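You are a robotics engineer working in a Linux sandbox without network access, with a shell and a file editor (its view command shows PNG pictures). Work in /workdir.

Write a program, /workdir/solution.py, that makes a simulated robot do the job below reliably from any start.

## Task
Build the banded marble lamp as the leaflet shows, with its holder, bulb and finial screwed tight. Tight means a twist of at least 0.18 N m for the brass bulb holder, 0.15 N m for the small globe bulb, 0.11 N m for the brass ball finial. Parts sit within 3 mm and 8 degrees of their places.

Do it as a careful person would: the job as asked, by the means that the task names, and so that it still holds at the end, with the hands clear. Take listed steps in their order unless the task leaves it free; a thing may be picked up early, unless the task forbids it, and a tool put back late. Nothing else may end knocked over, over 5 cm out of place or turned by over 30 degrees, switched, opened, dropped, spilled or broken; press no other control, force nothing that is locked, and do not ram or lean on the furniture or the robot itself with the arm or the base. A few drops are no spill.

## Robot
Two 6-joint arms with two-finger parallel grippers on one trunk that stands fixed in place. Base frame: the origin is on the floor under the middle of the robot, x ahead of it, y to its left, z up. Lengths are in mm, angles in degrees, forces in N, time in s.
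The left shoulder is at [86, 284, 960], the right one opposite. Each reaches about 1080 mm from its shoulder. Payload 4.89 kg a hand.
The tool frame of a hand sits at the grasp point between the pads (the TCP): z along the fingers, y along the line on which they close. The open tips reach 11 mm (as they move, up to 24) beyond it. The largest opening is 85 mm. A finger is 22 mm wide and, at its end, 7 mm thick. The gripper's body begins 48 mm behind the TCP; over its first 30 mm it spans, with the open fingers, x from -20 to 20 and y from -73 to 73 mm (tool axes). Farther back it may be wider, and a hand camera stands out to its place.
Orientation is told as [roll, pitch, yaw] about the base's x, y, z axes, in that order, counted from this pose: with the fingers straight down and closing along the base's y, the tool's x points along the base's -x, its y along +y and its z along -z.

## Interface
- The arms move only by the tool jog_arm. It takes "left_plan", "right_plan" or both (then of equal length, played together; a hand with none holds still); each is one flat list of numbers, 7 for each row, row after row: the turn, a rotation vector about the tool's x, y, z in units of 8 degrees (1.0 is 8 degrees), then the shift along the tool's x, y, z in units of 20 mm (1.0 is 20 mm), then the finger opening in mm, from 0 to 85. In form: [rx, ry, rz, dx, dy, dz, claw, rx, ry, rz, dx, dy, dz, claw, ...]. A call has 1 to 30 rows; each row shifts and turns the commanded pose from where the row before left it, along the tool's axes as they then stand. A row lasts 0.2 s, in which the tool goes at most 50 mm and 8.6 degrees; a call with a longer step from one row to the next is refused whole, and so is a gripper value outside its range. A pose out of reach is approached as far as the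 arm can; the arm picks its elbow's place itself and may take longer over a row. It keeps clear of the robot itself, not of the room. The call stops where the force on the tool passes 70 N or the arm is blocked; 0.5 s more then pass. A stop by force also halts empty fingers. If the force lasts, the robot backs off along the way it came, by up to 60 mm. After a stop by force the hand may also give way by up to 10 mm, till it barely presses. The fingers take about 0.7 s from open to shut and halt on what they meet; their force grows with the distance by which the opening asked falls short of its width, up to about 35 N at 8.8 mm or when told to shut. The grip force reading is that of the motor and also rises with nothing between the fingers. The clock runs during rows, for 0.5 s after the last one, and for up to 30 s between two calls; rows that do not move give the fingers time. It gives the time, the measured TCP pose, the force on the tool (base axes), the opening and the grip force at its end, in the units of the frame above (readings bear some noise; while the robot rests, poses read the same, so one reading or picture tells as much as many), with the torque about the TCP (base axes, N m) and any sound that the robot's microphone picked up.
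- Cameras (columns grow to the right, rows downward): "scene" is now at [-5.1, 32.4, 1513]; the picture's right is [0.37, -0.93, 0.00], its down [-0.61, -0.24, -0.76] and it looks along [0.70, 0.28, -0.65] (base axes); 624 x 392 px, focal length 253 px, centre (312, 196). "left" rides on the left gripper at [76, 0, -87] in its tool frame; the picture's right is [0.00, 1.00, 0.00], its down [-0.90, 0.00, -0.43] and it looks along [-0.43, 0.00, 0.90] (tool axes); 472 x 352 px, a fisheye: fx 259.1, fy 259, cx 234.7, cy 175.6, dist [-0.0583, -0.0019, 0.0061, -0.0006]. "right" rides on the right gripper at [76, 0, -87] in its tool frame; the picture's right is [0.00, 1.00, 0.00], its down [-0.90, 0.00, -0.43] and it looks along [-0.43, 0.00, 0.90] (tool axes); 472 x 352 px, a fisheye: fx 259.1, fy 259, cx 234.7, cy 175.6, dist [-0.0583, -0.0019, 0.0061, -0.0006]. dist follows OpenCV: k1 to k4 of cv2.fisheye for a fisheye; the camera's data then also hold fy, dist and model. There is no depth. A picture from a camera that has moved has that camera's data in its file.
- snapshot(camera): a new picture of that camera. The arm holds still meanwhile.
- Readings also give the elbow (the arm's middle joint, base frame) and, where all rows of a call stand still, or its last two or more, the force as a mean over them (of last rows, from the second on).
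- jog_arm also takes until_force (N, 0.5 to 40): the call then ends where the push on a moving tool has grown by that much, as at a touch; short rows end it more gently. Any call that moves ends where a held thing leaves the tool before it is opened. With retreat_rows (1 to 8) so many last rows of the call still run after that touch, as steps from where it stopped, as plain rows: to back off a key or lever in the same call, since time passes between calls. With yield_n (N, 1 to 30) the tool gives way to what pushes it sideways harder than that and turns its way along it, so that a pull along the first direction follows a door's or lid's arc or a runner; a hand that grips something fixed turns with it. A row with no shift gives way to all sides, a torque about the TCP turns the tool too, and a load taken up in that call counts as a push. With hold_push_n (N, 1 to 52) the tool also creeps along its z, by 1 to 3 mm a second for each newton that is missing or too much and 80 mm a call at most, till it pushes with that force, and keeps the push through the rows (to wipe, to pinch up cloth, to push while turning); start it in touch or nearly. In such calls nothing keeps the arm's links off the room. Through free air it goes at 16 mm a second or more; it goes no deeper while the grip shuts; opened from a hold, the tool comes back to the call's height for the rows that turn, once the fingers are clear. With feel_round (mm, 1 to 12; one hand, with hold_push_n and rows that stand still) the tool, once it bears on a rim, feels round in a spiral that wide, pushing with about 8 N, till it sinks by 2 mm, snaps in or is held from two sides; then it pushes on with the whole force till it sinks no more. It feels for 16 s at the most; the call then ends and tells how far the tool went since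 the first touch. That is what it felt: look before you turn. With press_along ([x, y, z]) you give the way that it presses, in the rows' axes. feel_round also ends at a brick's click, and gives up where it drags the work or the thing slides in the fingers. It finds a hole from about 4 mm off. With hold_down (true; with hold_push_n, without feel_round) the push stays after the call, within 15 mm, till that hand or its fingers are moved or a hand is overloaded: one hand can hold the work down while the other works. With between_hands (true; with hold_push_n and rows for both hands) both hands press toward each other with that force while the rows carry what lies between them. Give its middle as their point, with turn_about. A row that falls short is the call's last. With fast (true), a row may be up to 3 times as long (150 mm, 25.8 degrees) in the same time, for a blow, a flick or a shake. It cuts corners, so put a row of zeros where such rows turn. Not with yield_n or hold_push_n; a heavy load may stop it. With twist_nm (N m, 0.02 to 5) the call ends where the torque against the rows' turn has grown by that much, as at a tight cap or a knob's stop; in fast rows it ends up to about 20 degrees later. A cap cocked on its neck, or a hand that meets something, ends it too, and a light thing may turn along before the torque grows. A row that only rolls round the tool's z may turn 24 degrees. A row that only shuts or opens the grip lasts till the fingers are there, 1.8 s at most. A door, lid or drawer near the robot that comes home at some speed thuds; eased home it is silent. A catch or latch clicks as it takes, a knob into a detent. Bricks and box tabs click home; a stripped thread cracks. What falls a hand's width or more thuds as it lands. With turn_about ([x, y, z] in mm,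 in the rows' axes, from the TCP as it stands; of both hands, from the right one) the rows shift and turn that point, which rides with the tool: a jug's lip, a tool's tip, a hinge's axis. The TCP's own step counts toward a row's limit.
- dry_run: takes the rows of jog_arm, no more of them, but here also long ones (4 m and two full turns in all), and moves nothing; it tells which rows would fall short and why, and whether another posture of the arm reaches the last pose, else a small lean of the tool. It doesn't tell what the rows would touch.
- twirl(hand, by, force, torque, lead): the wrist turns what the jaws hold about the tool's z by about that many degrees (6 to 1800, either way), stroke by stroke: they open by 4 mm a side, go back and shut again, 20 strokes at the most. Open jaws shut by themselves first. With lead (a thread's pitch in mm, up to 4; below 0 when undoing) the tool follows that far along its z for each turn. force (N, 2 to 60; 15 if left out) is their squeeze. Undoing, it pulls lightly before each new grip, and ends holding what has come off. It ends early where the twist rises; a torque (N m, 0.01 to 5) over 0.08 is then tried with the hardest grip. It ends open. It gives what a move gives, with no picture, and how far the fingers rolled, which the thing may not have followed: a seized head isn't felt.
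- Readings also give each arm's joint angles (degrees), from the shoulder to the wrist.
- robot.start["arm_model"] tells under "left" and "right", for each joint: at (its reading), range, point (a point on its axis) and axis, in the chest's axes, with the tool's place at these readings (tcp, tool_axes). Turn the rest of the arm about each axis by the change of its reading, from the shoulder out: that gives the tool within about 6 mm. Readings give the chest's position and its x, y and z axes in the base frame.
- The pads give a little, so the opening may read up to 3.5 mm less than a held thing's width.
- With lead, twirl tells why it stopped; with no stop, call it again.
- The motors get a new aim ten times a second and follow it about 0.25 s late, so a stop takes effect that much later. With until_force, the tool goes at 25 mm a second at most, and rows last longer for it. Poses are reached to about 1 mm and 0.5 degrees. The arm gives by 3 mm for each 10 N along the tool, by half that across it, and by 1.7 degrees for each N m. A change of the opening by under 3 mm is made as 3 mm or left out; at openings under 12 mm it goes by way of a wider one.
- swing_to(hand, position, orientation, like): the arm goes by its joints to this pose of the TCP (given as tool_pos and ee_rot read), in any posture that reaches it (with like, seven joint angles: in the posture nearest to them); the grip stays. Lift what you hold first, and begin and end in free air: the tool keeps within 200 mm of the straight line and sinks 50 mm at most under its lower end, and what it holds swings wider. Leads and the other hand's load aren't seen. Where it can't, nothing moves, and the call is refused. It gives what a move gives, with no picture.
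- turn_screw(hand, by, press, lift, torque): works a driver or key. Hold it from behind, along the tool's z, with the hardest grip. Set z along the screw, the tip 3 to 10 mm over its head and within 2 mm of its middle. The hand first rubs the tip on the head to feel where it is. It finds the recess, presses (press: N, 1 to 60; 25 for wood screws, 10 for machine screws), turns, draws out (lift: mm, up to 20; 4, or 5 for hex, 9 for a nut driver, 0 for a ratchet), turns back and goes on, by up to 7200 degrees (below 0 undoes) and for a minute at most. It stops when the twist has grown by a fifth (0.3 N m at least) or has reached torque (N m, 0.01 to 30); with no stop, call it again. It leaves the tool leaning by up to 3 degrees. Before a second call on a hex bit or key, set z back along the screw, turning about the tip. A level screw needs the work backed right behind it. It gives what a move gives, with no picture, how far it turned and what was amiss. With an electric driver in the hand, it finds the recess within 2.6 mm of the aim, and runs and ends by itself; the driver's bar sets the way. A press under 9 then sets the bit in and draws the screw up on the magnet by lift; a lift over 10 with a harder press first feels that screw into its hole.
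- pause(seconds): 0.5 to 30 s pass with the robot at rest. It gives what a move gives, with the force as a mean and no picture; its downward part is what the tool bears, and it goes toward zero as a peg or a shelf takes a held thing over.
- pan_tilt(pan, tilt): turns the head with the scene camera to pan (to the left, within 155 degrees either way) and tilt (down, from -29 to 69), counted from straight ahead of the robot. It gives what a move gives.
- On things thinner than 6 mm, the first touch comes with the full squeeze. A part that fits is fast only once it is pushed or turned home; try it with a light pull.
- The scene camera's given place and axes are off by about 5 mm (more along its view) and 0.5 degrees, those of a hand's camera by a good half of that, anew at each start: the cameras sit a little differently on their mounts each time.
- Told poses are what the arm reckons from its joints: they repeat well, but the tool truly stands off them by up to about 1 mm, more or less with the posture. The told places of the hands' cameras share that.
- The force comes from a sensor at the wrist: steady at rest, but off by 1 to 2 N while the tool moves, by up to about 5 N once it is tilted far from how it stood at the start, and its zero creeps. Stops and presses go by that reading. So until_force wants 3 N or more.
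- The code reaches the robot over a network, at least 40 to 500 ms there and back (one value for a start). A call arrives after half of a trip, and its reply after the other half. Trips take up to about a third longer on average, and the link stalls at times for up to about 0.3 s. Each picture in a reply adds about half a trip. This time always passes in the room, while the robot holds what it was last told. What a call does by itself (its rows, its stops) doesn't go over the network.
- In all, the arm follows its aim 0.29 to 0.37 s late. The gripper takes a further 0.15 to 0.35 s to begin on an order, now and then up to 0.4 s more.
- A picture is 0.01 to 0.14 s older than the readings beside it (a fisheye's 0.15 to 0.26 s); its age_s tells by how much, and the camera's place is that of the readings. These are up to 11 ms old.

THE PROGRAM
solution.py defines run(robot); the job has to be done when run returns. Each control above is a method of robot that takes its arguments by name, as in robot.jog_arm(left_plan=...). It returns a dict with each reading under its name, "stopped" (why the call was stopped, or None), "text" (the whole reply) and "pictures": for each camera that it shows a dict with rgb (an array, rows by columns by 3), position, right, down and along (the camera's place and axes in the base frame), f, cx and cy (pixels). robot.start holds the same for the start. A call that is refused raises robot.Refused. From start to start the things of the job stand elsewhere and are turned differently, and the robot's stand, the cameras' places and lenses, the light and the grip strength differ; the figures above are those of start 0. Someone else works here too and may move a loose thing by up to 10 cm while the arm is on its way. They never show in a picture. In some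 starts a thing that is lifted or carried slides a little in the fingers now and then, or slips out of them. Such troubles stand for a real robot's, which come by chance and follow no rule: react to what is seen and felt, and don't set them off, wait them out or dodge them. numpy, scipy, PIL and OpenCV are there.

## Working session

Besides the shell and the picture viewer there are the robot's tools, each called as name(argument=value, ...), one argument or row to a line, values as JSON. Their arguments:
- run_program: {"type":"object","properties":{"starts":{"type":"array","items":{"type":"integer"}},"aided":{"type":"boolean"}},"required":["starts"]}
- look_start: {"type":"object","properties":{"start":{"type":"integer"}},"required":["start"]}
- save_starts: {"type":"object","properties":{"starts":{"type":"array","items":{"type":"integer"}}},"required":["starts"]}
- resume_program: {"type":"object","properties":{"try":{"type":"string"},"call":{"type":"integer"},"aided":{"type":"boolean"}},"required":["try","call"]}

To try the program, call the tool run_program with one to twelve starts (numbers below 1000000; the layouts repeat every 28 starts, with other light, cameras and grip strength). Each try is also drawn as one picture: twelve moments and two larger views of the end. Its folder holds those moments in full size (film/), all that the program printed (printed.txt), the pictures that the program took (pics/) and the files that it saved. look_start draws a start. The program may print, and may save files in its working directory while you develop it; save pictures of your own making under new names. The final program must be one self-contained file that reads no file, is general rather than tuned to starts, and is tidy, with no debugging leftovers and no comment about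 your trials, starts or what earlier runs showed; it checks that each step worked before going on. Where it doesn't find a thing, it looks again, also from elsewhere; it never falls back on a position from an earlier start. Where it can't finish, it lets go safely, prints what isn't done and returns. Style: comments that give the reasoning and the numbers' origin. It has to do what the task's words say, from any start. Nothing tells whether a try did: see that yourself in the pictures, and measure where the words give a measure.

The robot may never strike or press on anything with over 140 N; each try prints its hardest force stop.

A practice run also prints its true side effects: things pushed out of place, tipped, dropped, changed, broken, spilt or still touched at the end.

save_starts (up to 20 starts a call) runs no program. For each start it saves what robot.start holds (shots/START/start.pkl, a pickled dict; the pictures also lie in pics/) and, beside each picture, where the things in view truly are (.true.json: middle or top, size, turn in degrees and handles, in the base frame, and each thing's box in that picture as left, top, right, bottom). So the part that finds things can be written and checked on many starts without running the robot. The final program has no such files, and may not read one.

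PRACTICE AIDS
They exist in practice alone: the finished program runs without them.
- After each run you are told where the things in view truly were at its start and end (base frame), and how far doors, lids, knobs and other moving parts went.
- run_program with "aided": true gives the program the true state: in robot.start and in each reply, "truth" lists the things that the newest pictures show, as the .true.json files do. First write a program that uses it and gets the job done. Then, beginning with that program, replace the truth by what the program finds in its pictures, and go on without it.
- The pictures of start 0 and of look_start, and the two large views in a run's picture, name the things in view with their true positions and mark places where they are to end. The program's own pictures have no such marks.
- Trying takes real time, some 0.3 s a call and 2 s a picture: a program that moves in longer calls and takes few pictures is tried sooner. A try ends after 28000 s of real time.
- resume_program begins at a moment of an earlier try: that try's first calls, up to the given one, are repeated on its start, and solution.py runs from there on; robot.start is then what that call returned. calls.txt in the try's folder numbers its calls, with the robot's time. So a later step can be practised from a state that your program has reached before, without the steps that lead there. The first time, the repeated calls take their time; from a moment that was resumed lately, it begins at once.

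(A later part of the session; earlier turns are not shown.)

run_program(
  starts=[64,65,66,67,68,69,70,71,72,73,74,75],
)

```text
start 64: the program ran to its end; ended at 1370 s after 400 calls; force stops 0; side effects: none; picture: runs/027_start64/film.png
truly, at the start (base frame, mm): marble lamp foot middle [899.0, 103.0, 821.0], turned -81.0 degrees; short marble block middle [868.0, 385.0, 756.0], turned 86.0 degrees; brass band middle [724.0, 547.0, 761.0], turned -88.0 degrees; thin marble block middle [881.0, 283.0, 746.0], turned -141.0 degrees; brass band middle [727.0, 472.0, 761.0], turned -88.0 degrees; thin marble block middle [771.0, 194.0, 746.0], turned 154.0 degrees; brass band middle [730.0, 398.0, 761.0], turned -88.0 degrees; tall marble block middle [678.0, 115.0, 762.0], turned -84.0 degrees; harp saddle middle [788.0, 299.0, 757.0], turned -99.0 degrees; brass lamp harp middle [673.0, -220.0, 817.0], turned -80.0 degrees; small lampshade middle [973.0, -85.0, 794.0], turned 103.0 degrees; brass bulb holder middle [759.0, 71.0, 755.0], turned -102.0 degrees; small globe bulb middle [766.0, -190.0, 759.0], turned -69.0 degrees; brass ball finial middle [673.0, -6.0, 752.0], turned 162.0 degrees; oak parts stand middle [665.0, -175.0, 755.0], turned -80.0 degrees; oak peg board middle [729.0, 422.0, 751.0], turned -88.0 degrees
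truly, at the end (base frame, mm): marble lamp foot middle [706.0, 13.0, 821.0], turned -90.0 degrees; short marble block middle [706.0, 13.0, 782.0], turned -180.0 degrees; brass band middle [706.0, 12.0, 819.0], turned 0.0 degrees; thin marble block middle [706.0, 12.0, 810.0], turned 179.0 degrees; brass band middle [706.0, 12.0, 801.0], turned 1.0 degrees; thin marble block middle [705.0, 13.0, 828.0], turned 179.0 degrees; brass band middle [706.0, 12.0, 837.0], turned 90.0 degrees; tall marble block middle [706.0, 12.0, 862.0], turned -1.0 degrees; harp saddle middle [706.0, 12.0, 896.0], turned -1.0 degrees; brass lamp harp middle [706.0, 12.0, 955.0], turned 179.0 degrees; small lampshade middle [706.0, 13.0, 959.0], turned 116.0 degrees; brass bulb holder middle [706.0, 13.0, 910.0], turned 26.0 degrees; small globe bulb middle [706.0, 13.0, 944.0], turned 76.0 degrees; brass ball finial middle [706.0, 12.0, 1028.0], turned 32.0 degrees; oak peg board middle [729.0, 422.0, 751.0], turned -88.0 degrees
the foot is not seen where it was; looking again
the lamp is built, and holder, bulb and finial are tight
lamp 14 1370s cpu 76

start 65: the program ran to its end; ended at 1295 s after 361 calls; force stops 0; side effects: none; picture: runs/027_start65/film.png
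truly, at the start (base frame, mm): marble lamp foot middle [903.0, 103.0, 821.0], turned 89.0 degrees; short marble block middle [919.0, 348.0, 756.0], turned -83.0 degrees; brass band middle [715.0, 540.0, 761.0], turned -91.0 degrees; thin marble block middle [874.0, 423.0, 746.0], turned -89.0 degrees; brass band middle [714.0, 465.0, 761.0], turned -91.0 degrees; thin marble block middle [881.0, 634.0, 746.0], turned -152.0 degrees; brass band middle [712.0, 390.0, 761.0], turned -91.0 degrees; tall marble block middle [939.0, 245.0, 762.0], turned 132.0 degrees; harp saddle middle [912.0, 479.0, 752.0], turned 14.0 degrees; brass lamp harp middle [726.0, -246.0, 817.0], turned -80.0 degrees; small lampshade middle [894.0, -208.0, 794.0], turned 81.0 degrees; brass bulb holder middle [937.0, -21.0, 755.0], turned -29.0 degrees; small globe bulb middle [761.0, 20.0, 759.0], turned 50.0 degrees; brass ball finial middle [795.0, 97.0, 752.0], turned 126.0 degrees; oak parts stand middle [718.0, -202.0, 755.0], turned -80.0 degrees; oak peg board middle [713.0, 415.0, 751.0], turned -91.0 degrees
truly, at the end (base frame, mm): marble lamp foot middle [717.0, -2.0, 821.0], turned 90.0 degrees; short marble block middle [718.0, -2.0, 782.0], turned -90.0 degrees; brass band middle [717.0, -2.0, 819.0], turned -1.0 degrees; thin marble block middle [718.0, -2.0, 810.0], turned 91.0 degrees; brass band middle [718.0, -2.0, 801.0], turned 90.0 degrees; thin marble block middle [717.0, -2.0, 828.0], turned 179.0 degrees; brass band middle [718.0, -2.0, 837.0], turned -1.0 degrees; tall marble block middle [718.0, -2.0, 862.0], turned 90.0 degrees; harp saddle middle [718.0, -2.0, 896.0], turned 1.0 degrees; brass lamp harp middle [718.0, -2.0, 955.0], turned 1.0 degrees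; small lampshade middle [718.0, -2.0, 959.0], turned 119.0 degrees; brass bulb holder middle [717.0, -2.0, 910.0], turned -103.0 degrees; small globe bulb middle [717.0, -2.0, 944.0], turned -132.0 degrees; brass ball finial middle [718.0, -2.0, 1028.0], turned -129.0 degrees; oak peg board middle [713.0, 415.0, 751.0], turned -91.0 degrees
the lamp is built, and holder, bulb and finial are tight
lamp 14 1295s cpu 74

start 66: the program ran to its end; ended at 1798 s after 641 calls; force stops 0; side effects: none; picture: runs/027_start66/film.png
truly, at the start (base frame, mm): marble lamp foot middle [794.0, 318.0, 821.0], turned 99.0 degrees; short marble block middle [873.0, 442.0, 756.0], turned 126.0 degrees; brass band middle [668.0, 583.0, 761.0], turned -93.0 degrees; thin marble block middle [885.0, 654.0, 746.0], turned -176.0 degrees; brass band middle [664.0, 508.0, 761.0], turned -93.0 degrees; thin marble block middle [769.0, 430.0, 746.0], turned -92.0 degrees; brass band middle [661.0, 433.0, 761.0], turned -93.0 degrees; tall marble block middle [789.0, 207.0, 762.0], turned 107.0 degrees; harp saddle middle [819.0, 665.0, 752.0], turned 68.0 degrees; brass lamp harp middle [710.0, -156.0, 817.0], turned -96.0 degrees; small lampshade middle [1044.0, 5.0, 794.0], turned -19.0 degrees; brass bulb holder middle [812.0, 90.0, 755.0], turned -66.0 degrees; small globe bulb middle [644.0, 43.0, 759.0], turned -7.0 degrees; brass ball finial middle [888.0, 115.0, 752.0], turned 139.0 degrees; oak peg board middle [662.0, 458.0, 751.0], turned -93.0 degrees; oak parts stand middle [714.0, -111.0, 755.0], turned -96.0 degrees
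truly, at the end (base frame, mm): marble lamp foot middle [718.0, 96.0, 821.0], turned 90.0 degrees; short marble block middle [719.0, 96.0, 782.0], turned -91.0 degrees; brass band middle [718.0, 95.0, 837.0], turned -91.0 degrees; thin marble block middle [718.0, 95.0, 828.0], turned 179.0 degrees; brass band middle [719.0, 96.0, 801.0], turned -180.0 degrees; thin marble block middle [719.0, 95.0, 810.0], turned -90.0 degrees; brass band middle [718.0, 95.0, 819.0], turned 179.0 degrees; tall marble block middle [719.0, 96.0, 862.0], turned -91.0 degrees; harp saddle middle [718.0, 96.0, 896.0], turned 0.0 degrees; brass lamp harp middle [718.0, 94.0, 955.0], turned 0.0 degrees; small lampshade middle [1093.0, 34.0, 794.0], turned -19.0 degrees; brass bulb holder middle [718.0, 96.0, 910.0], turned 148.0 degrees; small globe bulb middle [718.0, 96.0, 944.0], turned 38.0 degrees; brass ball finial middle [662.0, -253.0, 760.0], turned -121.0 degrees; oak peg board middle [662.0, 458.0, 751.0], turned -93.0 degrees
the fingers shut to 0.0 mm on the shade; looking again
the short block has slipped out; looking again
the saddle has slipped out; looking again
no grip on the shade is free; looking again
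no grip on the shade is free; looking again
no grip on the shade is free; looking again
no grip on the shade is free; looking again
no grip on the shade is free; looking again
no grip on the shade is free; looking again
no grip on the shade is free; looking again
no grip on the shade is free; looking again
not fitted: shade, finial
lamp 12 1798s cpu 198

start 67: the program ran to its end; ended at 1578 s after 472 calls; force stops 0; side effects: none; picture: runs/027_start67/film.png
truly, at the start (base frame, mm): marble lamp foot middle [882.0, 152.0, 821.0], turned -159.0 degrees; short marble block middle [875.0, 436.0, 756.0], turned -99.0 degrees; brass band middle [770.0, 547.0, 761.0], turned -94.0 degrees; thin marble block middle [936.0, 545.0, 746.0], turned -134.0 degrees; brass band middle [764.0, 472.0, 761.0], turned -94.0 degrees; thin marble block middle [742.0, 650.0, 746.0], turned 45.0 degrees; brass band middle [758.0, 398.0, 761.0], turned -94.0 degrees; tall marble block middle [876.0, 307.0, 762.0], turned -39.0 degrees; harp saddle middle [742.0, 217.0, 757.0], turned -130.0 degrees; brass lamp harp middle [724.0, -105.0, 817.0], turned -86.0 degrees; small lampshade middle [950.0, -45.0, 794.0], turned -90.0 degrees; brass bulb holder middle [716.0, 114.0, 755.0], turned 99.0 degrees; small globe bulb middle [859.0, -176.0, 759.0], turned 76.0 degrees; brass ball finial middle [821.0, -29.0, 752.0], turned 7.0 degrees; oak parts stand middle [720.0, -61.0, 755.0], turned -86.0 degrees; oak peg board middle [760.0, 422.0, 751.0], turned -94.0 degrees
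truly, at the end (base frame, mm): marble lamp foot middle [790.0, 144.0, 821.0], turned -180.0 degrees; short marble block middle [790.0, 144.0, 782.0], turned 90.0 degrees; brass band middle [790.0, 144.0, 819.0], turned 89.0 degrees; thin marble block middle [791.0, 144.0, 810.0], turned 180.0 degrees; brass band middle [791.0, 144.0, 801.0], turned -90.0 degrees; thin marble block middle [790.0, 144.0, 828.0], turned 178.0 degrees; brass band middle [790.0, 144.0, 837.0], turned 89.0 degrees; tall marble block middle [790.0, 144.0, 861.0], turned -91.0 degrees; harp saddle middle [790.0, 144.0, 895.0], turned 89.0 degrees; brass lamp harp middle [790.0, 144.0, 954.0], turned 89.0 degrees; small lampshade middle [790.0, 144.0, 959.0], turned -90.0 degrees; brass bulb holder middle [790.0, 144.0, 909.0], turned 116.0 degrees; small globe bulb middle [790.0, 144.0, 944.0], turned -109.0 degrees; brass ball finial middle [790.0, 144.0, 1028.0], turned -153.0 degrees; oak peg board middle [760.0, 422.0, 751.0], turned -94.0 degrees
the bulb has been moved; looking again
the tall block is not seen where it was; looking again
the lamp is built, and holder, bulb and finial are tight
lamp 14 1578s cpu 93

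start 68: the program ran to its end; ended at 4901 s after 1726 calls; force stops 0; side effects: none; picture: runs/027_start68/film.png
truly, at the start (base frame, mm): marble lamp foot middle [957.0, 39.0, 821.0], turned -175.0 degrees; short marble block middle [848.0, 110.0, 756.0], turned -92.0 degrees; brass band middle [714.0, 497.0, 761.0], turned -93.0 degrees; thin marble block middle [901.0, 336.0, 746.0], turned 4.0 degrees; brass band middle [710.0, 423.0, 761.0], turned -93.0 degrees; thin marble block middle [846.0, 466.0, 746.0], turned -95.0 degrees; brass band middle [706.0, 348.0, 761.0], turned -93.0 degrees; tall marble block middle [1002.0, 303.0, 762.0], turned 88.0 degrees; harp saddle middle [893.0, 218.0, 752.0], turned 1.0 degrees; brass lamp harp middle [737.0, -166.0, 817.0], turned -85.0 degrees; small lampshade middle [917.0, -205.0, 794.0], turned -99.0 degrees; brass bulb holder middle [864.0, -55.0, 755.0], turned 167.0 degrees; small globe bulb middle [677.0, -46.0, 761.0], turned 133.0 degrees; brass ball finial middle [789.0, 201.0, 752.0], turned -141.0 degrees; oak parts stand middle [732.0, -122.0, 755.0], turned -85.0 degrees; oak peg board middle [707.0, 373.0, 751.0], turned -93.0 degrees
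truly, at the end (base frame, mm): marble lamp foot middle [764.0, -341.0, 821.0], turned 88.0 degrees; short marble block middle [764.0, -341.0, 782.0], turned -92.0 degrees; brass band middle [997.0, 776.0, 761.0], turned 129.0 degrees; thin marble block middle [764.0, -340.0, 810.0], turned 89.0 degrees; brass band middle [966.0, 707.0, 761.0], turned -126.0 degrees; thin marble block middle [710.0, 360.0, 746.0], turned 150.0 degrees; brass band middle [764.0, -341.0, 801.0], turned -91.0 degrees; tall marble block middle [740.0, 61.0, 762.0], turned -53.0 degrees; harp saddle middle [939.0, -381.0, 752.0], turned -67.0 degrees; brass lamp harp middle [737.0, -166.0, 817.0], turned -85.0 degrees; small lampshade middle [917.0, -205.0, 794.0], turned -99.0 degrees; brass bulb holder middle [709.0, 152.0, 760.0], turned 133.0 degrees; small globe bulb middle [726.0, -62.0, 788.0], turned -135.0 degrees; brass ball finial middle [770.0, 141.0, 760.0], turned 89.0 degrees
the fingers shut to 44.0 mm on the bulb; looking again
the foot is not seen where it was; looking again
the thin block has slipped out; looking again
the band is not seen where it was; looking again
no grip on the band is free; looking again
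the band is not seen where it was; looking again
not fitted: band, thin block, band, tall block, saddle, holder, bulb, harp, shade, finial
lamp 4 4901s cpu 763

start 69: the program ran to its end; ended at 1490 s after 440 calls; force stops 0; side effects: none; picture: runs/027_start69/film.png
truly, at the start (base frame, mm): marble lamp foot middle [831.0, 162.0, 821.0], turned -11.0 degrees; short marble block middle [803.0, 336.0, 756.0], turned 150.0 degrees; brass band middle [671.0, 590.0, 761.0], turned -93.0 degrees; thin marble block middle [765.0, 449.0, 746.0], turned 128.0 degrees; brass band middle [667.0, 515.0, 761.0], turned -93.0 degrees; thin marble block middle [750.0, 709.0, 746.0], turned -37.0 degrees; brass band middle [663.0, 440.0, 761.0], turned -93.0 degrees; tall marble block middle [903.0, 369.0, 762.0], turned 25.0 degrees; harp saddle middle [662.0, 158.0, 752.0], turned -145.0 degrees; brass lamp harp middle [684.0, -141.0, 817.0], turned -85.0 degrees; small lampshade middle [817.0, -140.0, 794.0], turned 7.0 degrees; brass bulb holder middle [787.0, 263.0, 755.0], turned 173.0 degrees; small globe bulb middle [690.0, 13.0, 767.0], turned 72.0 degrees; brass ball finial middle [784.0, 4.0, 752.0], turned -84.0 degrees; oak parts stand middle [678.0, -97.0, 755.0], turned -85.0 degrees; oak peg board middle [664.0, 465.0, 751.0], turned -93.0 degrees
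truly, at the end (base frame, mm): marble lamp foot middle [776.0, 108.0, 821.0], turned 0.0 degrees; short marble block middle [777.0, 109.0, 782.0], turned 90.0 degrees; brass band middle [776.0, 108.0, 819.0], turned 1.0 degrees; thin marble block middle [776.0, 108.0, 828.0], turned -90.0 degrees; brass band middle [776.0, 108.0, 837.0], turned 0.0 degrees; thin marble block middle [777.0, 109.0, 810.0], turned 90.0 degrees; brass band middle [777.0, 108.0, 801.0], turned 1.0 degrees; tall marble block middle [777.0, 108.0, 862.0], turned 0.0 degrees; harp saddle middle [776.0, 108.0, 896.0], turned -180.0 degrees; brass lamp harp middle [776.0, 108.0, 955.0], turned 1.0 degrees; small lampshade middle [776.0, 108.0, 960.0], turned -1.0 degrees; brass bulb holder middle [776.0, 108.0, 910.0], turned -130.0 degrees; small globe bulb middle [776.0, 108.0, 944.0], turned -58.0 degrees; brass ball finial middle [776.0, 108.0, 1029.0], turned 69.0 degrees; oak peg board middle [664.0, 465.0, 751.0], turned -93.0 degrees
the fingers shut to 0.0 mm on the finial; looking again
the lamp is built, and holder, bulb and finial are tight
lamp 14 1490s cpu 114

start 70: the program ran to its end; ended at 1428 s after 385 calls; force stops 0; side effects: none; picture: runs/027_start70/film.png
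truly, at the start (base frame, mm): marble lamp foot middle [956.0, 81.0, 821.0], turned -45.0 degrees; short marble block middle [828.0, 305.0, 756.0], turned -120.0 degrees; brass band middle [672.0, 606.0, 761.0], turned -82.0 degrees; thin marble block middle [714.0, 217.0, 746.0], turned -30.0 degrees; brass band middle [683.0, 532.0, 761.0], turned -82.0 degrees; thin marble block middle [839.0, 638.0, 746.0], turned 14.0 degrees; brass band middle [694.0, 458.0, 761.0], turned -82.0 degrees; tall marble block middle [850.0, 436.0, 762.0], turned -80.0 degrees; harp saddle middle [700.0, 294.0, 752.0], turned -11.0 degrees; brass lamp harp middle [678.0, -183.0, 817.0], turned -90.0 degrees; small lampshade middle [870.0, -202.0, 794.0], turned 148.0 degrees; brass bulb holder middle [794.0, 99.0, 755.0], turned -103.0 degrees; small globe bulb middle [625.0, -239.0, 759.0], turned -122.0 degrees; brass ball finial middle [813.0, 176.0, 752.0], turned 130.0 degrees; oak parts stand middle [677.0, -138.0, 755.0], turned -90.0 degrees; oak peg board middle [690.0, 482.0, 751.0], turned -82.0 degrees
truly, at the end (base frame, mm): marble lamp foot middle [729.0, 85.0, 821.0], turned -90.0 degrees; short marble block middle [729.0, 85.0, 782.0], turned 180.0 degrees; brass band middle [729.0, 84.0, 801.0], turned 90.0 degrees; thin marble block middle [729.0, 85.0, 828.0], turned 89.0 degrees; brass band middle [729.0, 85.0, 819.0], turned 0.0 degrees; thin marble block middle [729.0, 84.0, 810.0], turned 0.0 degrees; brass band middle [729.0, 85.0, 837.0], turned 90.0 degrees; tall marble block middle [729.0, 85.0, 862.0], turned -90.0 degrees; harp saddle middle [729.0, 84.0, 896.0], turned -90.0 degrees; brass lamp harp middle [728.0, 84.0, 955.0], turned 90.0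 degrees; small lampshade middle [727.0, 85.0, 960.0], turned -91.0 degrees; brass bulb holder middle [729.0, 85.0, 910.0], turned -50.0 degrees; small globe bulb middle [729.0, 85.0, 944.0], turned -153.0 degrees; brass ball finial middle [726.0, 84.0, 1029.0], turned -104.0 degrees; oak peg board middle [690.0, 482.0, 751.0], turned -82.0 degrees
the harp has been moved; looking again
the lamp is built, and holder, bulb and finial are tight
lamp 14 1428s cpu 79

start 71: the program ran to its end; ended at 1499 s after 430 calls; force stops 0; side effects: none; picture: runs/027_start71/film.png
truly, at the start (base frame, mm): marble lamp foot middle [952.0, 119.0, 821.0], turned -73.0 degrees; short marble block middle [768.0, 374.0, 756.0], turned 10.0 degrees; brass band middle [685.0, 552.0, 761.0], turned -90.0 degrees; thin marble block middle [848.0, 301.0, 746.0], turned -81.0 degrees; brass band middle [685.0, 477.0, 761.0], turned -90.0 degrees; thin marble block middle [941.0, 283.0, 746.0], turned -33.0 degrees; brass band middle [685.0, 402.0, 761.0], turned -90.0 degrees; tall marble block middle [828.0, 550.0, 762.0], turned -52.0 degrees; harp saddle middle [787.0, 667.0, 752.0], turned -157.0 degrees; brass lamp harp middle [683.0, -161.0, 817.0], turned -90.0 degrees; small lampshade middle [824.0, -103.0, 794.0], turned -170.0 degrees; brass bulb holder middle [843.0, 192.0, 755.0], turned 163.0 degrees; small globe bulb middle [642.0, 153.0, 759.0], turned -90.0 degrees; brass ball finial middle [613.0, -161.0, 752.0], turned 128.0 degrees; oak peg board middle [685.0, 427.0, 751.0], turned -90.0 degrees; oak parts stand middle [682.0, -116.0, 755.0], turned -90.0 degrees
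truly, at the end (base frame, mm): marble lamp foot middle [666.0, 49.0, 821.0], turned -90.0 degrees; short marble block middle [666.0, 49.0, 782.0], turned -180.0 degrees; brass band middle [667.0, 49.0, 819.0], turned 0.0 degrees; thin marble block middle [666.0, 49.0, 828.0], turned 90.0 degrees; brass band middle [667.0, 49.0, 801.0], turned 0.0 degrees; thin marble block middle [667.0, 49.0, 810.0], turned -90.0 degrees; brass band middle [666.0, 50.0, 837.0], turned 90.0 degrees; tall marble block middle [667.0, 49.0, 862.0], turned 90.0 degrees; harp saddle middle [667.0, 49.0, 896.0], turned 0.0 degrees; brass lamp harp middle [667.0, 50.0, 955.0], turned 180.0 degrees; small lampshade middle [666.0, 50.0, 960.0], turned -60.0 degrees; brass bulb holder middle [666.0, 49.0, 910.0], turned 7.0 degrees; small globe bulb middle [666.0, 49.0, 944.0], turned -11.0 degrees; brass ball finial middle [667.0, 51.0, 1029.0], turned -99.0 degrees; oak peg board middle [685.0, 427.0, 751.0], turned -90.0 degrees
the finial has slipped out; looking again
the lamp is built, and holder, bulb and finial are tight
lamp 14 1498s cpu 133

start 72: the program ran to its end; ended at 1228 s after 369 calls; force stops 0; side effects: none; picture: runs/027_start72/film.png
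truly, at the start (base frame, mm): marble lamp foot middle [706.0, 72.0, 821.0], turned 90.0 degrees; short marble block middle [847.0, 402.0, 756.0], turned 9.0 degrees; brass band middle [726.0, 599.0, 761.0], turned -87.0 degrees; thin marble block middle [785.0, 238.0, 746.0], turned -144.0 degrees; brass band middle [729.0, 524.0, 761.0], turned -87.0 degrees; thin marble block middle [932.0, 309.0, 746.0], turned 47.0 degrees; brass band middle [733.0, 449.0, 761.0], turned -87.0 degrees; tall marble block middle [868.0, 149.0, 762.0], turned 70.0 degrees; harp saddle middle [697.0, 327.0, 757.0], turned -87.0 degrees; brass lamp harp middle [705.0, -212.0, 817.0], turned -97.0 degrees; small lampshade middle [934.0, -171.0, 794.0], turned 167.0 degrees; brass bulb holder middle [799.0, -237.0, 755.0], turned -179.0 degrees; small globe bulb middle [820.0, 58.0, 759.0], turned 156.0 degrees; brass ball finial middle [912.0, 25.0, 752.0], turned 159.0 degrees; oak parts stand middle [710.0, -167.0, 755.0], turned -97.0 degrees; oak peg board middle [732.0, 474.0, 751.0], turned -87.0 degrees
truly, at the end (base frame, mm): marble lamp foot middle [720.0, -1.0, 821.0], turned 91.0 degrees; short marble block middle [720.0, 0.0, 782.0], turned 0.0 degrees; brass band middle [720.0, -1.0, 801.0], turned 90.0 degrees; thin marble block middle [720.0, 0.0, 810.0], turned -180.0 degrees; brass band middle [721.0, -1.0, 819.0], turned 0.0 degrees; thin marble block middle [720.0, -1.0, 828.0], turned 0.0 degrees; brass band middle [720.0, -1.0, 837.0], turned 89.0 degrees; tall marble block middle [720.0, -1.0, 862.0], turned 90.0 degrees; harp saddle middle [720.0, -1.0, 896.0], turned 179.0 degrees; brass lamp harp middle [720.0, 0.0, 954.0], turned 179.0 degrees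; small lampshade middle [720.0, 0.0, 959.0], turned 179.0 degrees; brass bulb holder middle [720.0, -1.0, 909.0], turned 87.0 degrees; small globe bulb middle [720.0, -1.0, 944.0], turned 70.0 degrees; brass ball finial middle [720.0, 0.0, 1028.0], turned -175.0 degrees; oak peg board middle [732.0, 474.0, 751.0], turned -87.0 degrees
the lamp is built, and holder, bulb and finial are tight
lamp 14 1228s cpu 81

start 73: the program ran to its end; ended at 1425 s after 504 calls; force stops 0; side effects: none; picture: runs/027_start73/film.png
truly, at the start (base frame, mm): marble lamp foot middle [869.0, 80.0, 821.0], turned -88.0 degrees; short marble block middle [871.0, 346.0, 756.0], turned 127.0 degrees; brass band middle [734.0, 597.0, 761.0], turned -89.0 degrees; thin marble block middle [901.0, 244.0, 746.0], turned -95.0 degrees; brass band middle [736.0, 522.0, 761.0], turned -89.0 degrees; thin marble block middle [852.0, 576.0, 746.0], turned 87.0 degrees; brass band middle [738.0, 447.0, 761.0], turned -89.0 degrees; tall marble block middle [697.0, 230.0, 762.0], turned -16.0 degrees; harp saddle middle [675.0, 94.0, 752.0], turned -131.0 degrees; brass lamp harp middle [662.0, -212.0, 817.0], turned -95.0 degrees; small lampshade middle [958.0, -95.0, 794.0], turned -17.0 degrees; brass bulb holder middle [757.0, 46.0, 755.0], turned -151.0 degrees; small globe bulb middle [794.0, -278.0, 759.0], turned 65.0 degrees; brass ball finial middle [766.0, 188.0, 752.0], turned 66.0 degrees; oak parts stand middle [665.0, -167.0, 755.0], turned -95.0 degrees
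truly, at the end (base frame, mm): marble lamp foot middle [694.0, 22.0, 821.0], turned -90.0 degrees; short marble block middle [695.0, 23.0, 782.0], turned 90.0 degrees; brass band middle [694.0, 23.0, 819.0], turned 0.0 degrees; thin marble block middle [695.0, 22.0, 828.0], turned -90.0 degrees; brass band middle [695.0, 22.0, 801.0], turned 0.0 degrees; thin marble block middle [694.0, 23.0, 810.0], turned 90.0 degrees; brass band middle [695.0, 22.0, 837.0], turned 90.0 degrees; tall marble block middle [694.0, 22.0, 862.0], turned 180.0 degrees; harp saddle middle [694.0, 23.0, 896.0], turned 1.0 degrees; brass lamp harp middle [662.0, -212.0, 817.0], turned -95.0 degrees; small lampshade middle [958.0, -95.0, 794.0], turned -17.0 degrees; brass bulb holder middle [694.0, 22.0, 913.0], turned -88.0 degrees; small globe bulb middle [669.0, -107.0, 788.0], turned -168.0 degrees; brass ball finial middle [800.0, -280.0, 760.0], turned -149.0 degrees; oak peg board middle [737.0, 472.0, 751.0], turned -89.0 degrees
the holder does not run on its thread; looking again
the holder is caught; looking again
the holder is not seen where it was; looking again
no holder is to be seen; looking again
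no holder is to be seen; looking again
no holder is to be seen; looking again
the holder is not seen where it was; looking again
no holder is to be seen; looking again
not fitted: holder, bulb, harp, shade, finial
lamp 9 1425s cpu 276

start 74: the program ran to its end; ended at 1528 s after 475 calls; force stops 0; side effects: none; picture: runs/027_start74/film.png
truly, at the start (base frame, mm): marble lamp foot middle [890.0, 104.0, 821.0], turned -24.0 degrees; short marble block middle [724.0, 40.0, 756.0], turned -45.0 degrees; brass band middle [712.0, 530.0, 761.0], turned -83.0 degrees; thin marble block middle [880.0, 362.0, 746.0], turned 22.0 degrees; brass band middle [722.0, 456.0, 761.0], turned -83.0 degrees; thin marble block middle [874.0, 542.0, 746.0], turned -52.0 degrees; brass band middle [732.0, 382.0, 761.0], turned -83.0 degrees; tall marble block middle [888.0, 280.0, 762.0], turned 88.0 degrees; harp saddle middle [862.0, 530.0, 764.0], turned 118.0 degrees; brass lamp harp middle [810.0, -272.0, 817.0], turned -81.0 degrees; small lampshade middle [995.0, -73.0, 794.0], turned -100.0 degrees; brass bulb holder middle [921.0, 222.0, 755.0], turned 1.0 degrees; small globe bulb middle [834.0, -61.0, 758.0], turned 118.0 degrees; brass ball finial middle [750.0, 131.0, 752.0], turned 118.0 degrees; oak peg board middle [728.0, 406.0, 751.0], turned -83.0 degrees; oak parts stand middle [802.0, -227.0, 755.0], turned -81.0 degrees
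truly, at the end (base frame, mm): marble lamp foot middle [742.0, -49.0, 821.0], turned 0.0 degrees; short marble block middle [742.0, -49.0, 782.0], turned 90.0 degrees; brass band middle [742.0, -49.0, 837.0], turned 0.0 degrees; thin marble block middle [742.0, -48.0, 810.0], turned 0.0 degrees; brass band middle [741.0, -48.0, 819.0], turned 0.0 degrees; thin marble block middle [742.0, -49.0, 828.0], turned -90.0 degrees; brass band middle [742.0, -48.0, 801.0], turned 90.0 degrees; tall marble block middle [742.0, -49.0, 862.0], turned -91.0 degrees; harp saddle middle [742.0, -48.0, 896.0], turned 1.0 degrees; brass lamp harp middle [742.0, -49.0, 955.0], turned -179.0 degrees; small lampshade middle [742.0, -48.0, 960.0], turned -179.0 degrees; brass bulb holder middle [742.0, -49.0, 910.0], turned -92.0 degrees; small globe bulb middle [742.0, -49.0, 944.0], turned -167.0 degrees; brass ball finial middle [742.0, -49.0, 1029.0], turned -108.0 degrees; oak peg board middle [728.0, 406.0, 751.0], turned -83.0 degrees
the short block has slipped out; looking again
the saddle has slipped out; looking again
the lamp is built, and holder, bulb and finial are tight
lamp 14 1528s cpu 110

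start 75: the program ran to its end; ended at 1310 s after 344 calls; force stops 0; side effects: none; picture: runs/027_start75/film.png
truly, at the start (base frame, mm): marble lamp foot middle [932.0, 32.0, 821.0], turned -132.0 degrees; short marble block middle [771.0, 223.0, 756.0], turned -141.0 degrees; brass band middle [707.0, 571.0, 761.0], turned -85.0 degrees; thin marble block middle [805.0, 417.0, 746.0], turned 16.0 degrees; brass band middle [714.0, 496.0, 761.0], turned -85.0 degrees; thin marble block middle [885.0, 367.0, 746.0], turned 98.0 degrees; brass band middle [720.0, 421.0, 761.0], turned -85.0 degrees; tall marble block middle [892.0, 609.0, 762.0], turned -25.0 degrees; harp saddle middle [695.0, 655.0, 757.0], turned 68.0 degrees; brass lamp harp middle [719.0, -256.0, 817.0], turned -85.0 degrees; small lampshade middle [920.0, -232.0, 794.0], turned -15.0 degrees; brass bulb holder middle [793.0, 100.0, 755.0], turned 117.0 degrees; small globe bulb middle [658.0, -48.0, 759.0], turned -177.0 degrees; brass ball finial middle [783.0, -9.0, 752.0], turned 120.0 degrees; oak peg board middle [718.0, 446.0, 751.0], turned -85.0 degrees; oak parts stand middle [714.0, -211.0, 755.0], turned -85.0 degrees
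truly, at the end (base frame, mm): marble lamp foot middle [748.0, -37.0, 821.0], turned -90.0 degrees; short marble block middle [749.0, -37.0, 782.0], turned 179.0 degrees; brass band middle [748.0, -37.0, 819.0], turned -1.0 degrees; thin marble block middle [749.0, -36.0, 810.0], turned -1.0 degrees; brass band middle [749.0, -36.0, 801.0], turned 90.0 degrees; thin marble block middle [749.0, -37.0, 828.0], turned 89.0 degrees; brass band middle [749.0, -37.0, 837.0], turned 90.0 degrees; tall marble block middle [749.0, -37.0, 862.0], turned -91.0 degrees; harp saddle middle [748.0, -37.0, 896.0], turned -1.0 degrees; brass lamp harp middle [748.0, -37.0, 955.0], turned -1.0 degrees; small lampshade middle [748.0, -38.0, 959.0], turned 61.0 degrees; brass bulb holder middle [748.0, -37.0, 910.0], turned 168.0 degrees; small globe bulb middle [748.0, -37.0, 944.0], turned -159.0 degrees; brass ball finial middle [748.0, -38.0, 1028.0], turned -61.0 degrees; oak peg board middle [718.0, 446.0, 751.0], turned -85.0 degrees
the lamp is built, and holder, bulb and finial are tight
lamp 14 1310s cpu 68
```

```bash
cd /workdir/dev; cat lg.sh sum.py | head -40; python3 sum.py 027 | cut -c1-250; grep -n -i "twirl\|holder" ../runs/027_start73/log.txt | cut -c1-260 | head -50
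```

```text
#!/bin/bash
# lg.sh run from to : log lines between call numbers
awk -v a=${2:-0} -v b=${3:-99999} '{n=substr($1,2)+0} n>=a && n<=b' /workdir/runs/$1/log.txt | sed 's/array(//g; s/np.float64//g; s/, /,/g; s/stopped in row/STOP/; s/the force on the tool changed by as much.*asked/touch/; s/the force on the tool changed by .*/touch/' | cut -c1-${4:-230}
"""sum.py NNN : one-screen summary of a batch"""
import sys,glob,re
for d in sorted(glob.glob(f'/workdir/runs/{sys.argv[1]}_start*'),key=lambda d:int(d.split('start')[-1])):
    L=open(d+'/log.txt').read().split('\n');s=int(d.split('start')[-1])
    ck=[l for l in L if 'CKPT' in l]
    tw=[];cur=0
    for l in L:
        m=re.search(r"fingers rolled': (-?[\d.]+)",l)
        if 'MATE' in l and cur: tw.append(cur);cur=0
        if m: cur+=int(float(m.group(1)))
    if cur: tw.append(cur)
    print(f'== {s} (L{s%28})',ck[-1] if ck else '','twirls',tw,'FR',[l.split('FEELROUND ')[1] for l in L if 'FEELROUND' in l])
    for l in L:
        if 'TROUBLE' in l or 'REFUSED' in l or 'Error' in l or ('SURVEY' in l and 'missing []' not in l) or 'heard' in l and 'twirl' not in l: print('   ',(l.split('] [(')[0] if 'SURVEY' in l else l.split(']')[0]+'] heard '+l.split("'heard'")[1][:40] if 'heard' in l else l)[:130])
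== 64 (L8) [399 1363s] CKPT 14  cpu 76 twirls [1421, 1069, 2163] FR ['thin block 147.9', 'band 150.3']
    [107 307s] TROUBLE the foot is not seen where it was
== 65 (L9) [360 1288s] CKPT 14  cpu 74 twirls [1432, 1069, 2168] FR ['short block 148.2', 'band 150.8', 'thin block 149.1', 'thin block 148.4', 'band 148.5']
== 66 (L10) [640 1784s] CKPT 12  cpu 198 twirls [1431, 1068] FR ['short block 153.8', 'band 148.5', 'tall block 148.1']
    [75 221s] TROUBLE the fingers shut to 0.0 mm on the shade
    [164 436s] TROUBLE the short block has slipped out
    [334 856s] TROUBLE the saddle has slipped out
    [443 1308s] TROUBLE no grip on the shade is free
    [472 1370s] TROUBLE no grip on the shade is free
    [500 1438s] TROUBLE no grip on the shade is free
    [528 1506s] TROUBLE no grip on the shade is free
    [556 1576s] TROUBLE no grip on the shade is free
    [584 1645s] TROUBLE no grip on the shade is free
    [612 1714s] TROUBLE no grip on the shade is free
    [640 1784s] TROUBLE no grip on the shade is free
== 67 (L11) [471 1572s] CKPT 14  cpu 93 twirls [1612, 1085, 2159] FR ['bulb 29.4', 'band 150.1', 'thin block 149.1', 'thin block 148.8', 'band 150.0', 'tall block 148.8']
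    [73 221s] TROUBLE the bulb has been moved
    [302 798s] TROUBLE the tall block is not seen where it was
== 68 (L12) [1724 4886s] CKPT 4  cpu 763 twirls [] FR ['band 147.8', 'thin block 148.1']
    [106 311s] TROUBLE the fingers shut to 44.0 mm on the bulb
    [188 521s] TROUBLE the foot is not seen where it was
    [301 855s] TROUBLE the thin block has slipped out
    [1299 3545s] TROUBLE the band is not seen where it was
    [1349 3697s] SURVEY missing ['band'
    [1417 3912s] SURVEY missing ['band'
    [1484 4122s] TROUBLE no grip on the band is free
    [1533 4278s] TROUBLE the band is not seen where it was
    [1584 4426s] SURVEY missing ['band'
    [1643 4608s] SURVEY missing ['band'
== 69 (L13) [439 1483s] CKPT 14  cpu 114 twirls [1422, 1071, 2165] FR ['short block 150.7', 'band 150.6', 'thin block 149.4', 'band 148.7', 'harp 164.9']
    [361 1108s] TROUBLE the fingers shut to 0.0 mm on the finial
== 70 (L14) [384 1421s] CKPT 14  cpu 79 twirls [1411, 1068, 2192] FR ['bulb 26.2', 'thin block 148.6', 'tall block 147.9']
    [254 721s] TROUBLE the harp has been moved
== 71 (L15) [429 1492s] CKPT 14  cpu 133 twirls [1533, 1068, 2176] FR ['bulb 25.9', 'short block 148.2', 'band 148.2', 'thin block 148.2', 'thin block 148.3', 'band 147.6']
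    [92 267s] TROUBLE the finial has slipped out
== 72 (L16) [368 1222s] CKPT 14  cpu 81 twirls [1433, 1069, 2175] FR ['band 148.2', 'tall block 148.2', 'holder 161.3']
== 73 (L17) [503 1395s] CKPT 9  cpu 276 twirls [520] FR ['tall block 148.8']
    [288 752s] TROUBLE the holder does not run on its thread
    [333 887s] TROUBLE the holder is caught
    [363 952s] TROUBLE the holder is not seen where it was
    [391 1040s] SURVEY missing ['holder'
    [391 1040s] TROUBLE no holder is to be seen
    [419 1128s] SURVEY missing ['holder'
    [419 1128s] TROUBLE no holder is to be seen
    [447 1217s] SURVEY missing ['holder'
    [447 1217s] TROUBLE no holder is to be seen
    [475 1306s] TROUBLE the holder is not seen where it was
    [503 1395s] SURVEY missing ['holder'
    [503 1395s] TROUBLE no holder is to be seen
== 74 (L18) [474 1522s] CKPT 14  cpu 110 twirls [1412, 1069, 2160] FR ['short block 151.1', 'band 149.0', 'band 148.3', 'band 147.8']
    [113 306s] TROUBLE the short block has slipped out
    [269 684s] TROUBLE the saddle has slipped out
== 75 (L19) [343 1303s] CKPT 14  cpu 68 twirls [1433, 1069, 2165] FR ['short block 149.4', 'band 148.0', 'thin block 148.6']
30:[28 62s] SURVEY missing [] [('leaflet', np.float64(0.83)), ('peg board', np.float64(0.74)), ('stand', np.float64(0.69)), ('foot', np.float64(0.71)), ('shade', np.float64(0.65)), ('harp', np.float64(0.68)), ('tall block', np.float64(0.79)), ('thin block', np
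37:[33 109s]   confirm holder 1 moved [ 0.3  0.7 -0. ] [-0.   0.  -0.6] sup 0.7  
38:[33 109s] PICK holder left lean -3 w 30 [757.5  47.5 754.7]
41:[35 115s]   confirm holder 1 moved [-0.   0.3 -0. ] [-0.   0.   1.8] sup 0.73  
56:[47 140s]   confirm holder 1 moved [-0.1  0.7 -0. ] [0. 0. 0.] sup 0.67  
375:[266 664s] PICK holder right lean 0 w 30 [ 789.9 -139.3  760. ]
378:[268 669s]   confirm holder 1 moved [-0.1 -2.8  0. ] [ 0.  0. -5.] sup 0.66  
384:[273 678s] MATE holder
394:[280 735s]     twirl r 0 {'hand': 'right', 'by': 1800, 'force': 15, 'torque': 0.27, 'lead': 1.5} [692.1, 23.5, 956.2] [-0.9, 0.0, 50.5] F [-0.1, -0.9, -0.1] T [0.15, -0.02, 0.02] w 0.0 the grip shut on nothing {'fingers rolled': 520.0, 'strokes': 4}
395:[281 737s]     twirl r 0 {'hand': 'right', 'by': 1800, 'force': 15, 'torque': 0.23, 'lead': 1.5} [692.1, 23.5, 956.2] [-0.9, 0.0, 50.5] F [-0.1, -0.8, -0.2] T [0.13, -0.01, 0.02] w 0.0 the jaws are shut, and hold nothing {'fingers rolled': 0.0, 'strokes': 
396:[282 740s]     twirl r 0 {'hand': 'right', 'by': 1800, 'force': 15, 'torque': 0.23, 'lead': 1.5} [692.1, 23.5, 956.2] [-0.9, 0.0, 50.5] F [-0.3, -0.9, -0.4] T [0.15, -0.04, 0.03] w 0.0 the jaws are shut, and hold nothing {'fingers rolled': 0.0, 'strokes': 
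397:[283 742s]     twirl r 0 {'hand': 'right', 'by': 1800, 'force': 15, 'torque': 0.23, 'lead': 1.5} [692.1, 23.5, 956.2] [-0.9, 0.0, 50.5] F [-0.1, -0.9, -0.1] T [0.15, -0.02, 0.02] w 0.0 the jaws are shut, and hold nothing {'fingers rolled': 0.0, 'strokes': 
398:[284 744s]     twirl r 0 {'hand': 'right', 'by': 1800, 'force': 15, 'torque': 0.23, 'lead': 1.5} [692.1, 23.5, 956.2] [-0.9, 0.0, 50.5] F [0.0, -0.5, -0.2] T [0.1, 0.0, 0.02] w 0.0 the jaws are shut, and hold nothing {'fingers rolled': 0.0, 'strokes': 0}
399:[285 746s]     twirl r 0 {'hand': 'right', 'by': 1800, 'force': 15, 'torque': 0.23, 'lead': 1.5} [692.1, 23.5, 956.2] [-0.9, 0.0, 50.5] F [-0.1, -0.7, -0.1] T [0.11, -0.01, 0.02] w 0.0 the jaws are shut, and hold nothing {'fingers rolled': 0.0, 'strokes': 
400:[286 748s]     twirl r 0 {'hand': 'right', 'by': 1800, 'force': 15, 'torque': 0.23, 'lead': 1.5} [692.1, 23.5, 956.2] [-0.9, 0.0, 50.5] F [-0.2, -1.0, -0.3] T [0.17, -0.02, 0.01] w 0.0 the jaws are shut, and hold nothing {'fingers rolled': 0.0, 'strokes': 
401:[287 751s]     twirl r 0 {'hand': 'right', 'by': 1800, 'force': 15, 'torque': 0.23, 'lead': 1.5} [692.1, 23.5, 956.2] [-0.9, 0.0, 50.5] F [0.0, -1.0, -0.3] T [0.16, 0.0, 0.02] w 0.0 the jaws are shut, and hold nothing {'fingers rolled': 0.0, 'strokes': 0}
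403:[288 752s] TROUBLE the holder does not run on its thread
436:[319 819s] HUNTING holder
442:[324 864s]   ONLAMP holder holder 157.2 0.48 9 
443:[324 864s] HUNT holder (array([693.6,  22.4, 917.2]), array([-0.,  0.,  1.]), np.float64(0.48), '')
444:[324 864s] SURVEY missing [] [('foot', np.float64(0.71)), ('short block', np.float64(0.74)), ('band', np.float64(0.67)), ('thin block', np.float64(0.79)), ('band', np.float64(0.66)), ('thin block', np.float64(0.77)), ('band', np.float64(0.6)), ('tall block
446:[324 864s] PICK holder right lean 0 w 30 [693.6  22.4 917.2]
450:[327 877s]   confirm holder 1 moved [ 2.  2. -0.] [-0.   0.  -0.3] sup 0.73  
457:[333 887s] TROUBLE the holder is caught
489:[363 952s] HUNTING holder
490:[363 952s] HUNT holder (array([1043.6, -132.7,  761.2]), array([ 0.1, -0. ,  1. ]), np.float64(0.44), '')
491:[363 952s] SURVEY missing [] [('foot', np.float64(0.71)), ('short block', np.float64(0.74)), ('band', np.float64(0.67)), ('thin block', np.float64(0.79)), ('band', np.float64(0.66)), ('thin block', np.float64(0.77)), ('band', np.float64(0.6)), ('tall block
493:[363 952s] TROUBLE the holder is not seen where it was
494:[363 952s]   confirm holder 1 moved [0. 0. 0.] [0. 0. 0.] sup 0  
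524:[391 1040s] HUNTING holder
525:[391 1040s] HUNT holder not found
526:[391 1040s] SURVEY missing ['holder'] [('foot', np.float64(0.71)), ('short block', np.float64(0.74)), ('band', np.float64(0.67)), ('thin block', np.float64(0.79)), ('band', np.float64(0.66)), ('thin block', np.float64(0.77)), ('band', np.float64(0.6)), ('t
528:[391 1040s] TROUBLE no holder is to be seen
558:[419 1128s] HUNTING holder
559:[419 1128s] HUNT holder not found
560:[419 1128s] SURVEY missing ['holder'] [('foot', np.float64(0.71)), ('short block', np.float64(0.74)), ('band', np.float64(0.67)), ('thin block', np.float64(0.79)), ('band', np.float64(0.66)), ('thin block', np.float64(0.77)), ('band', np.float64(0.6)), ('t
562:[419 1128s] TROUBLE no holder is to be seen
592:[447 1217s] HUNTING holder
593:[447 1217s] HUNT holder not found
594:[447 1217s] SURVEY missing ['holder'] [('foot', np.float64(0.71)), ('short block', np.float64(0.74)), ('band', np.float64(0.67)), ('thin block', np.float64(0.79)), ('band', np.float64(0.66)), ('thin block', np.float64(0.77)), ('band', np.float64(0.6)), ('t
596:[447 1217s] TROUBLE no holder is to be seen
626:[475 1306s] HUNTING holder
627:[475 1306s] HUNT holder (array([1042.6, -133.6,  761.6]), array([0. , 0.1, 1. ]), np.float64(0.44), '')
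628:[475 1306s] SURVEY missing [] [('foot', np.float64(0.71)), ('short block', np.float64(0.74)), ('band', np.float64(0.67)), ('thin block', np.float64(0.79)), ('band', np.float64(0.66)), ('thin block', np.float64(0.77)), ('band', np.float64(0.6)), ('tall bloc
630:[475 1306s] TROUBLE the holder is not seen where it was
631:[475 1306s]   confirm holder 1 moved [0. 0. 0.] [0. 0. 0.] sup 0  
661:[503 1395s] HUNTING holder
662:[503 1395s] HUNT holder not found
663:[503 1395s] SURVEY missing ['holder'] [('foot', np.float64(0.71)), ('short block', np.float64(0.74)), ('band', np.float64(0.67)), ('thin block', np.float64(0.79)), ('band', np.float64(0.66)), ('thin block', np.float64(0.77)), ('band', np.float64(0.6)), ('t
665:[503 1395s] TROUBLE no holder is to be seen
```

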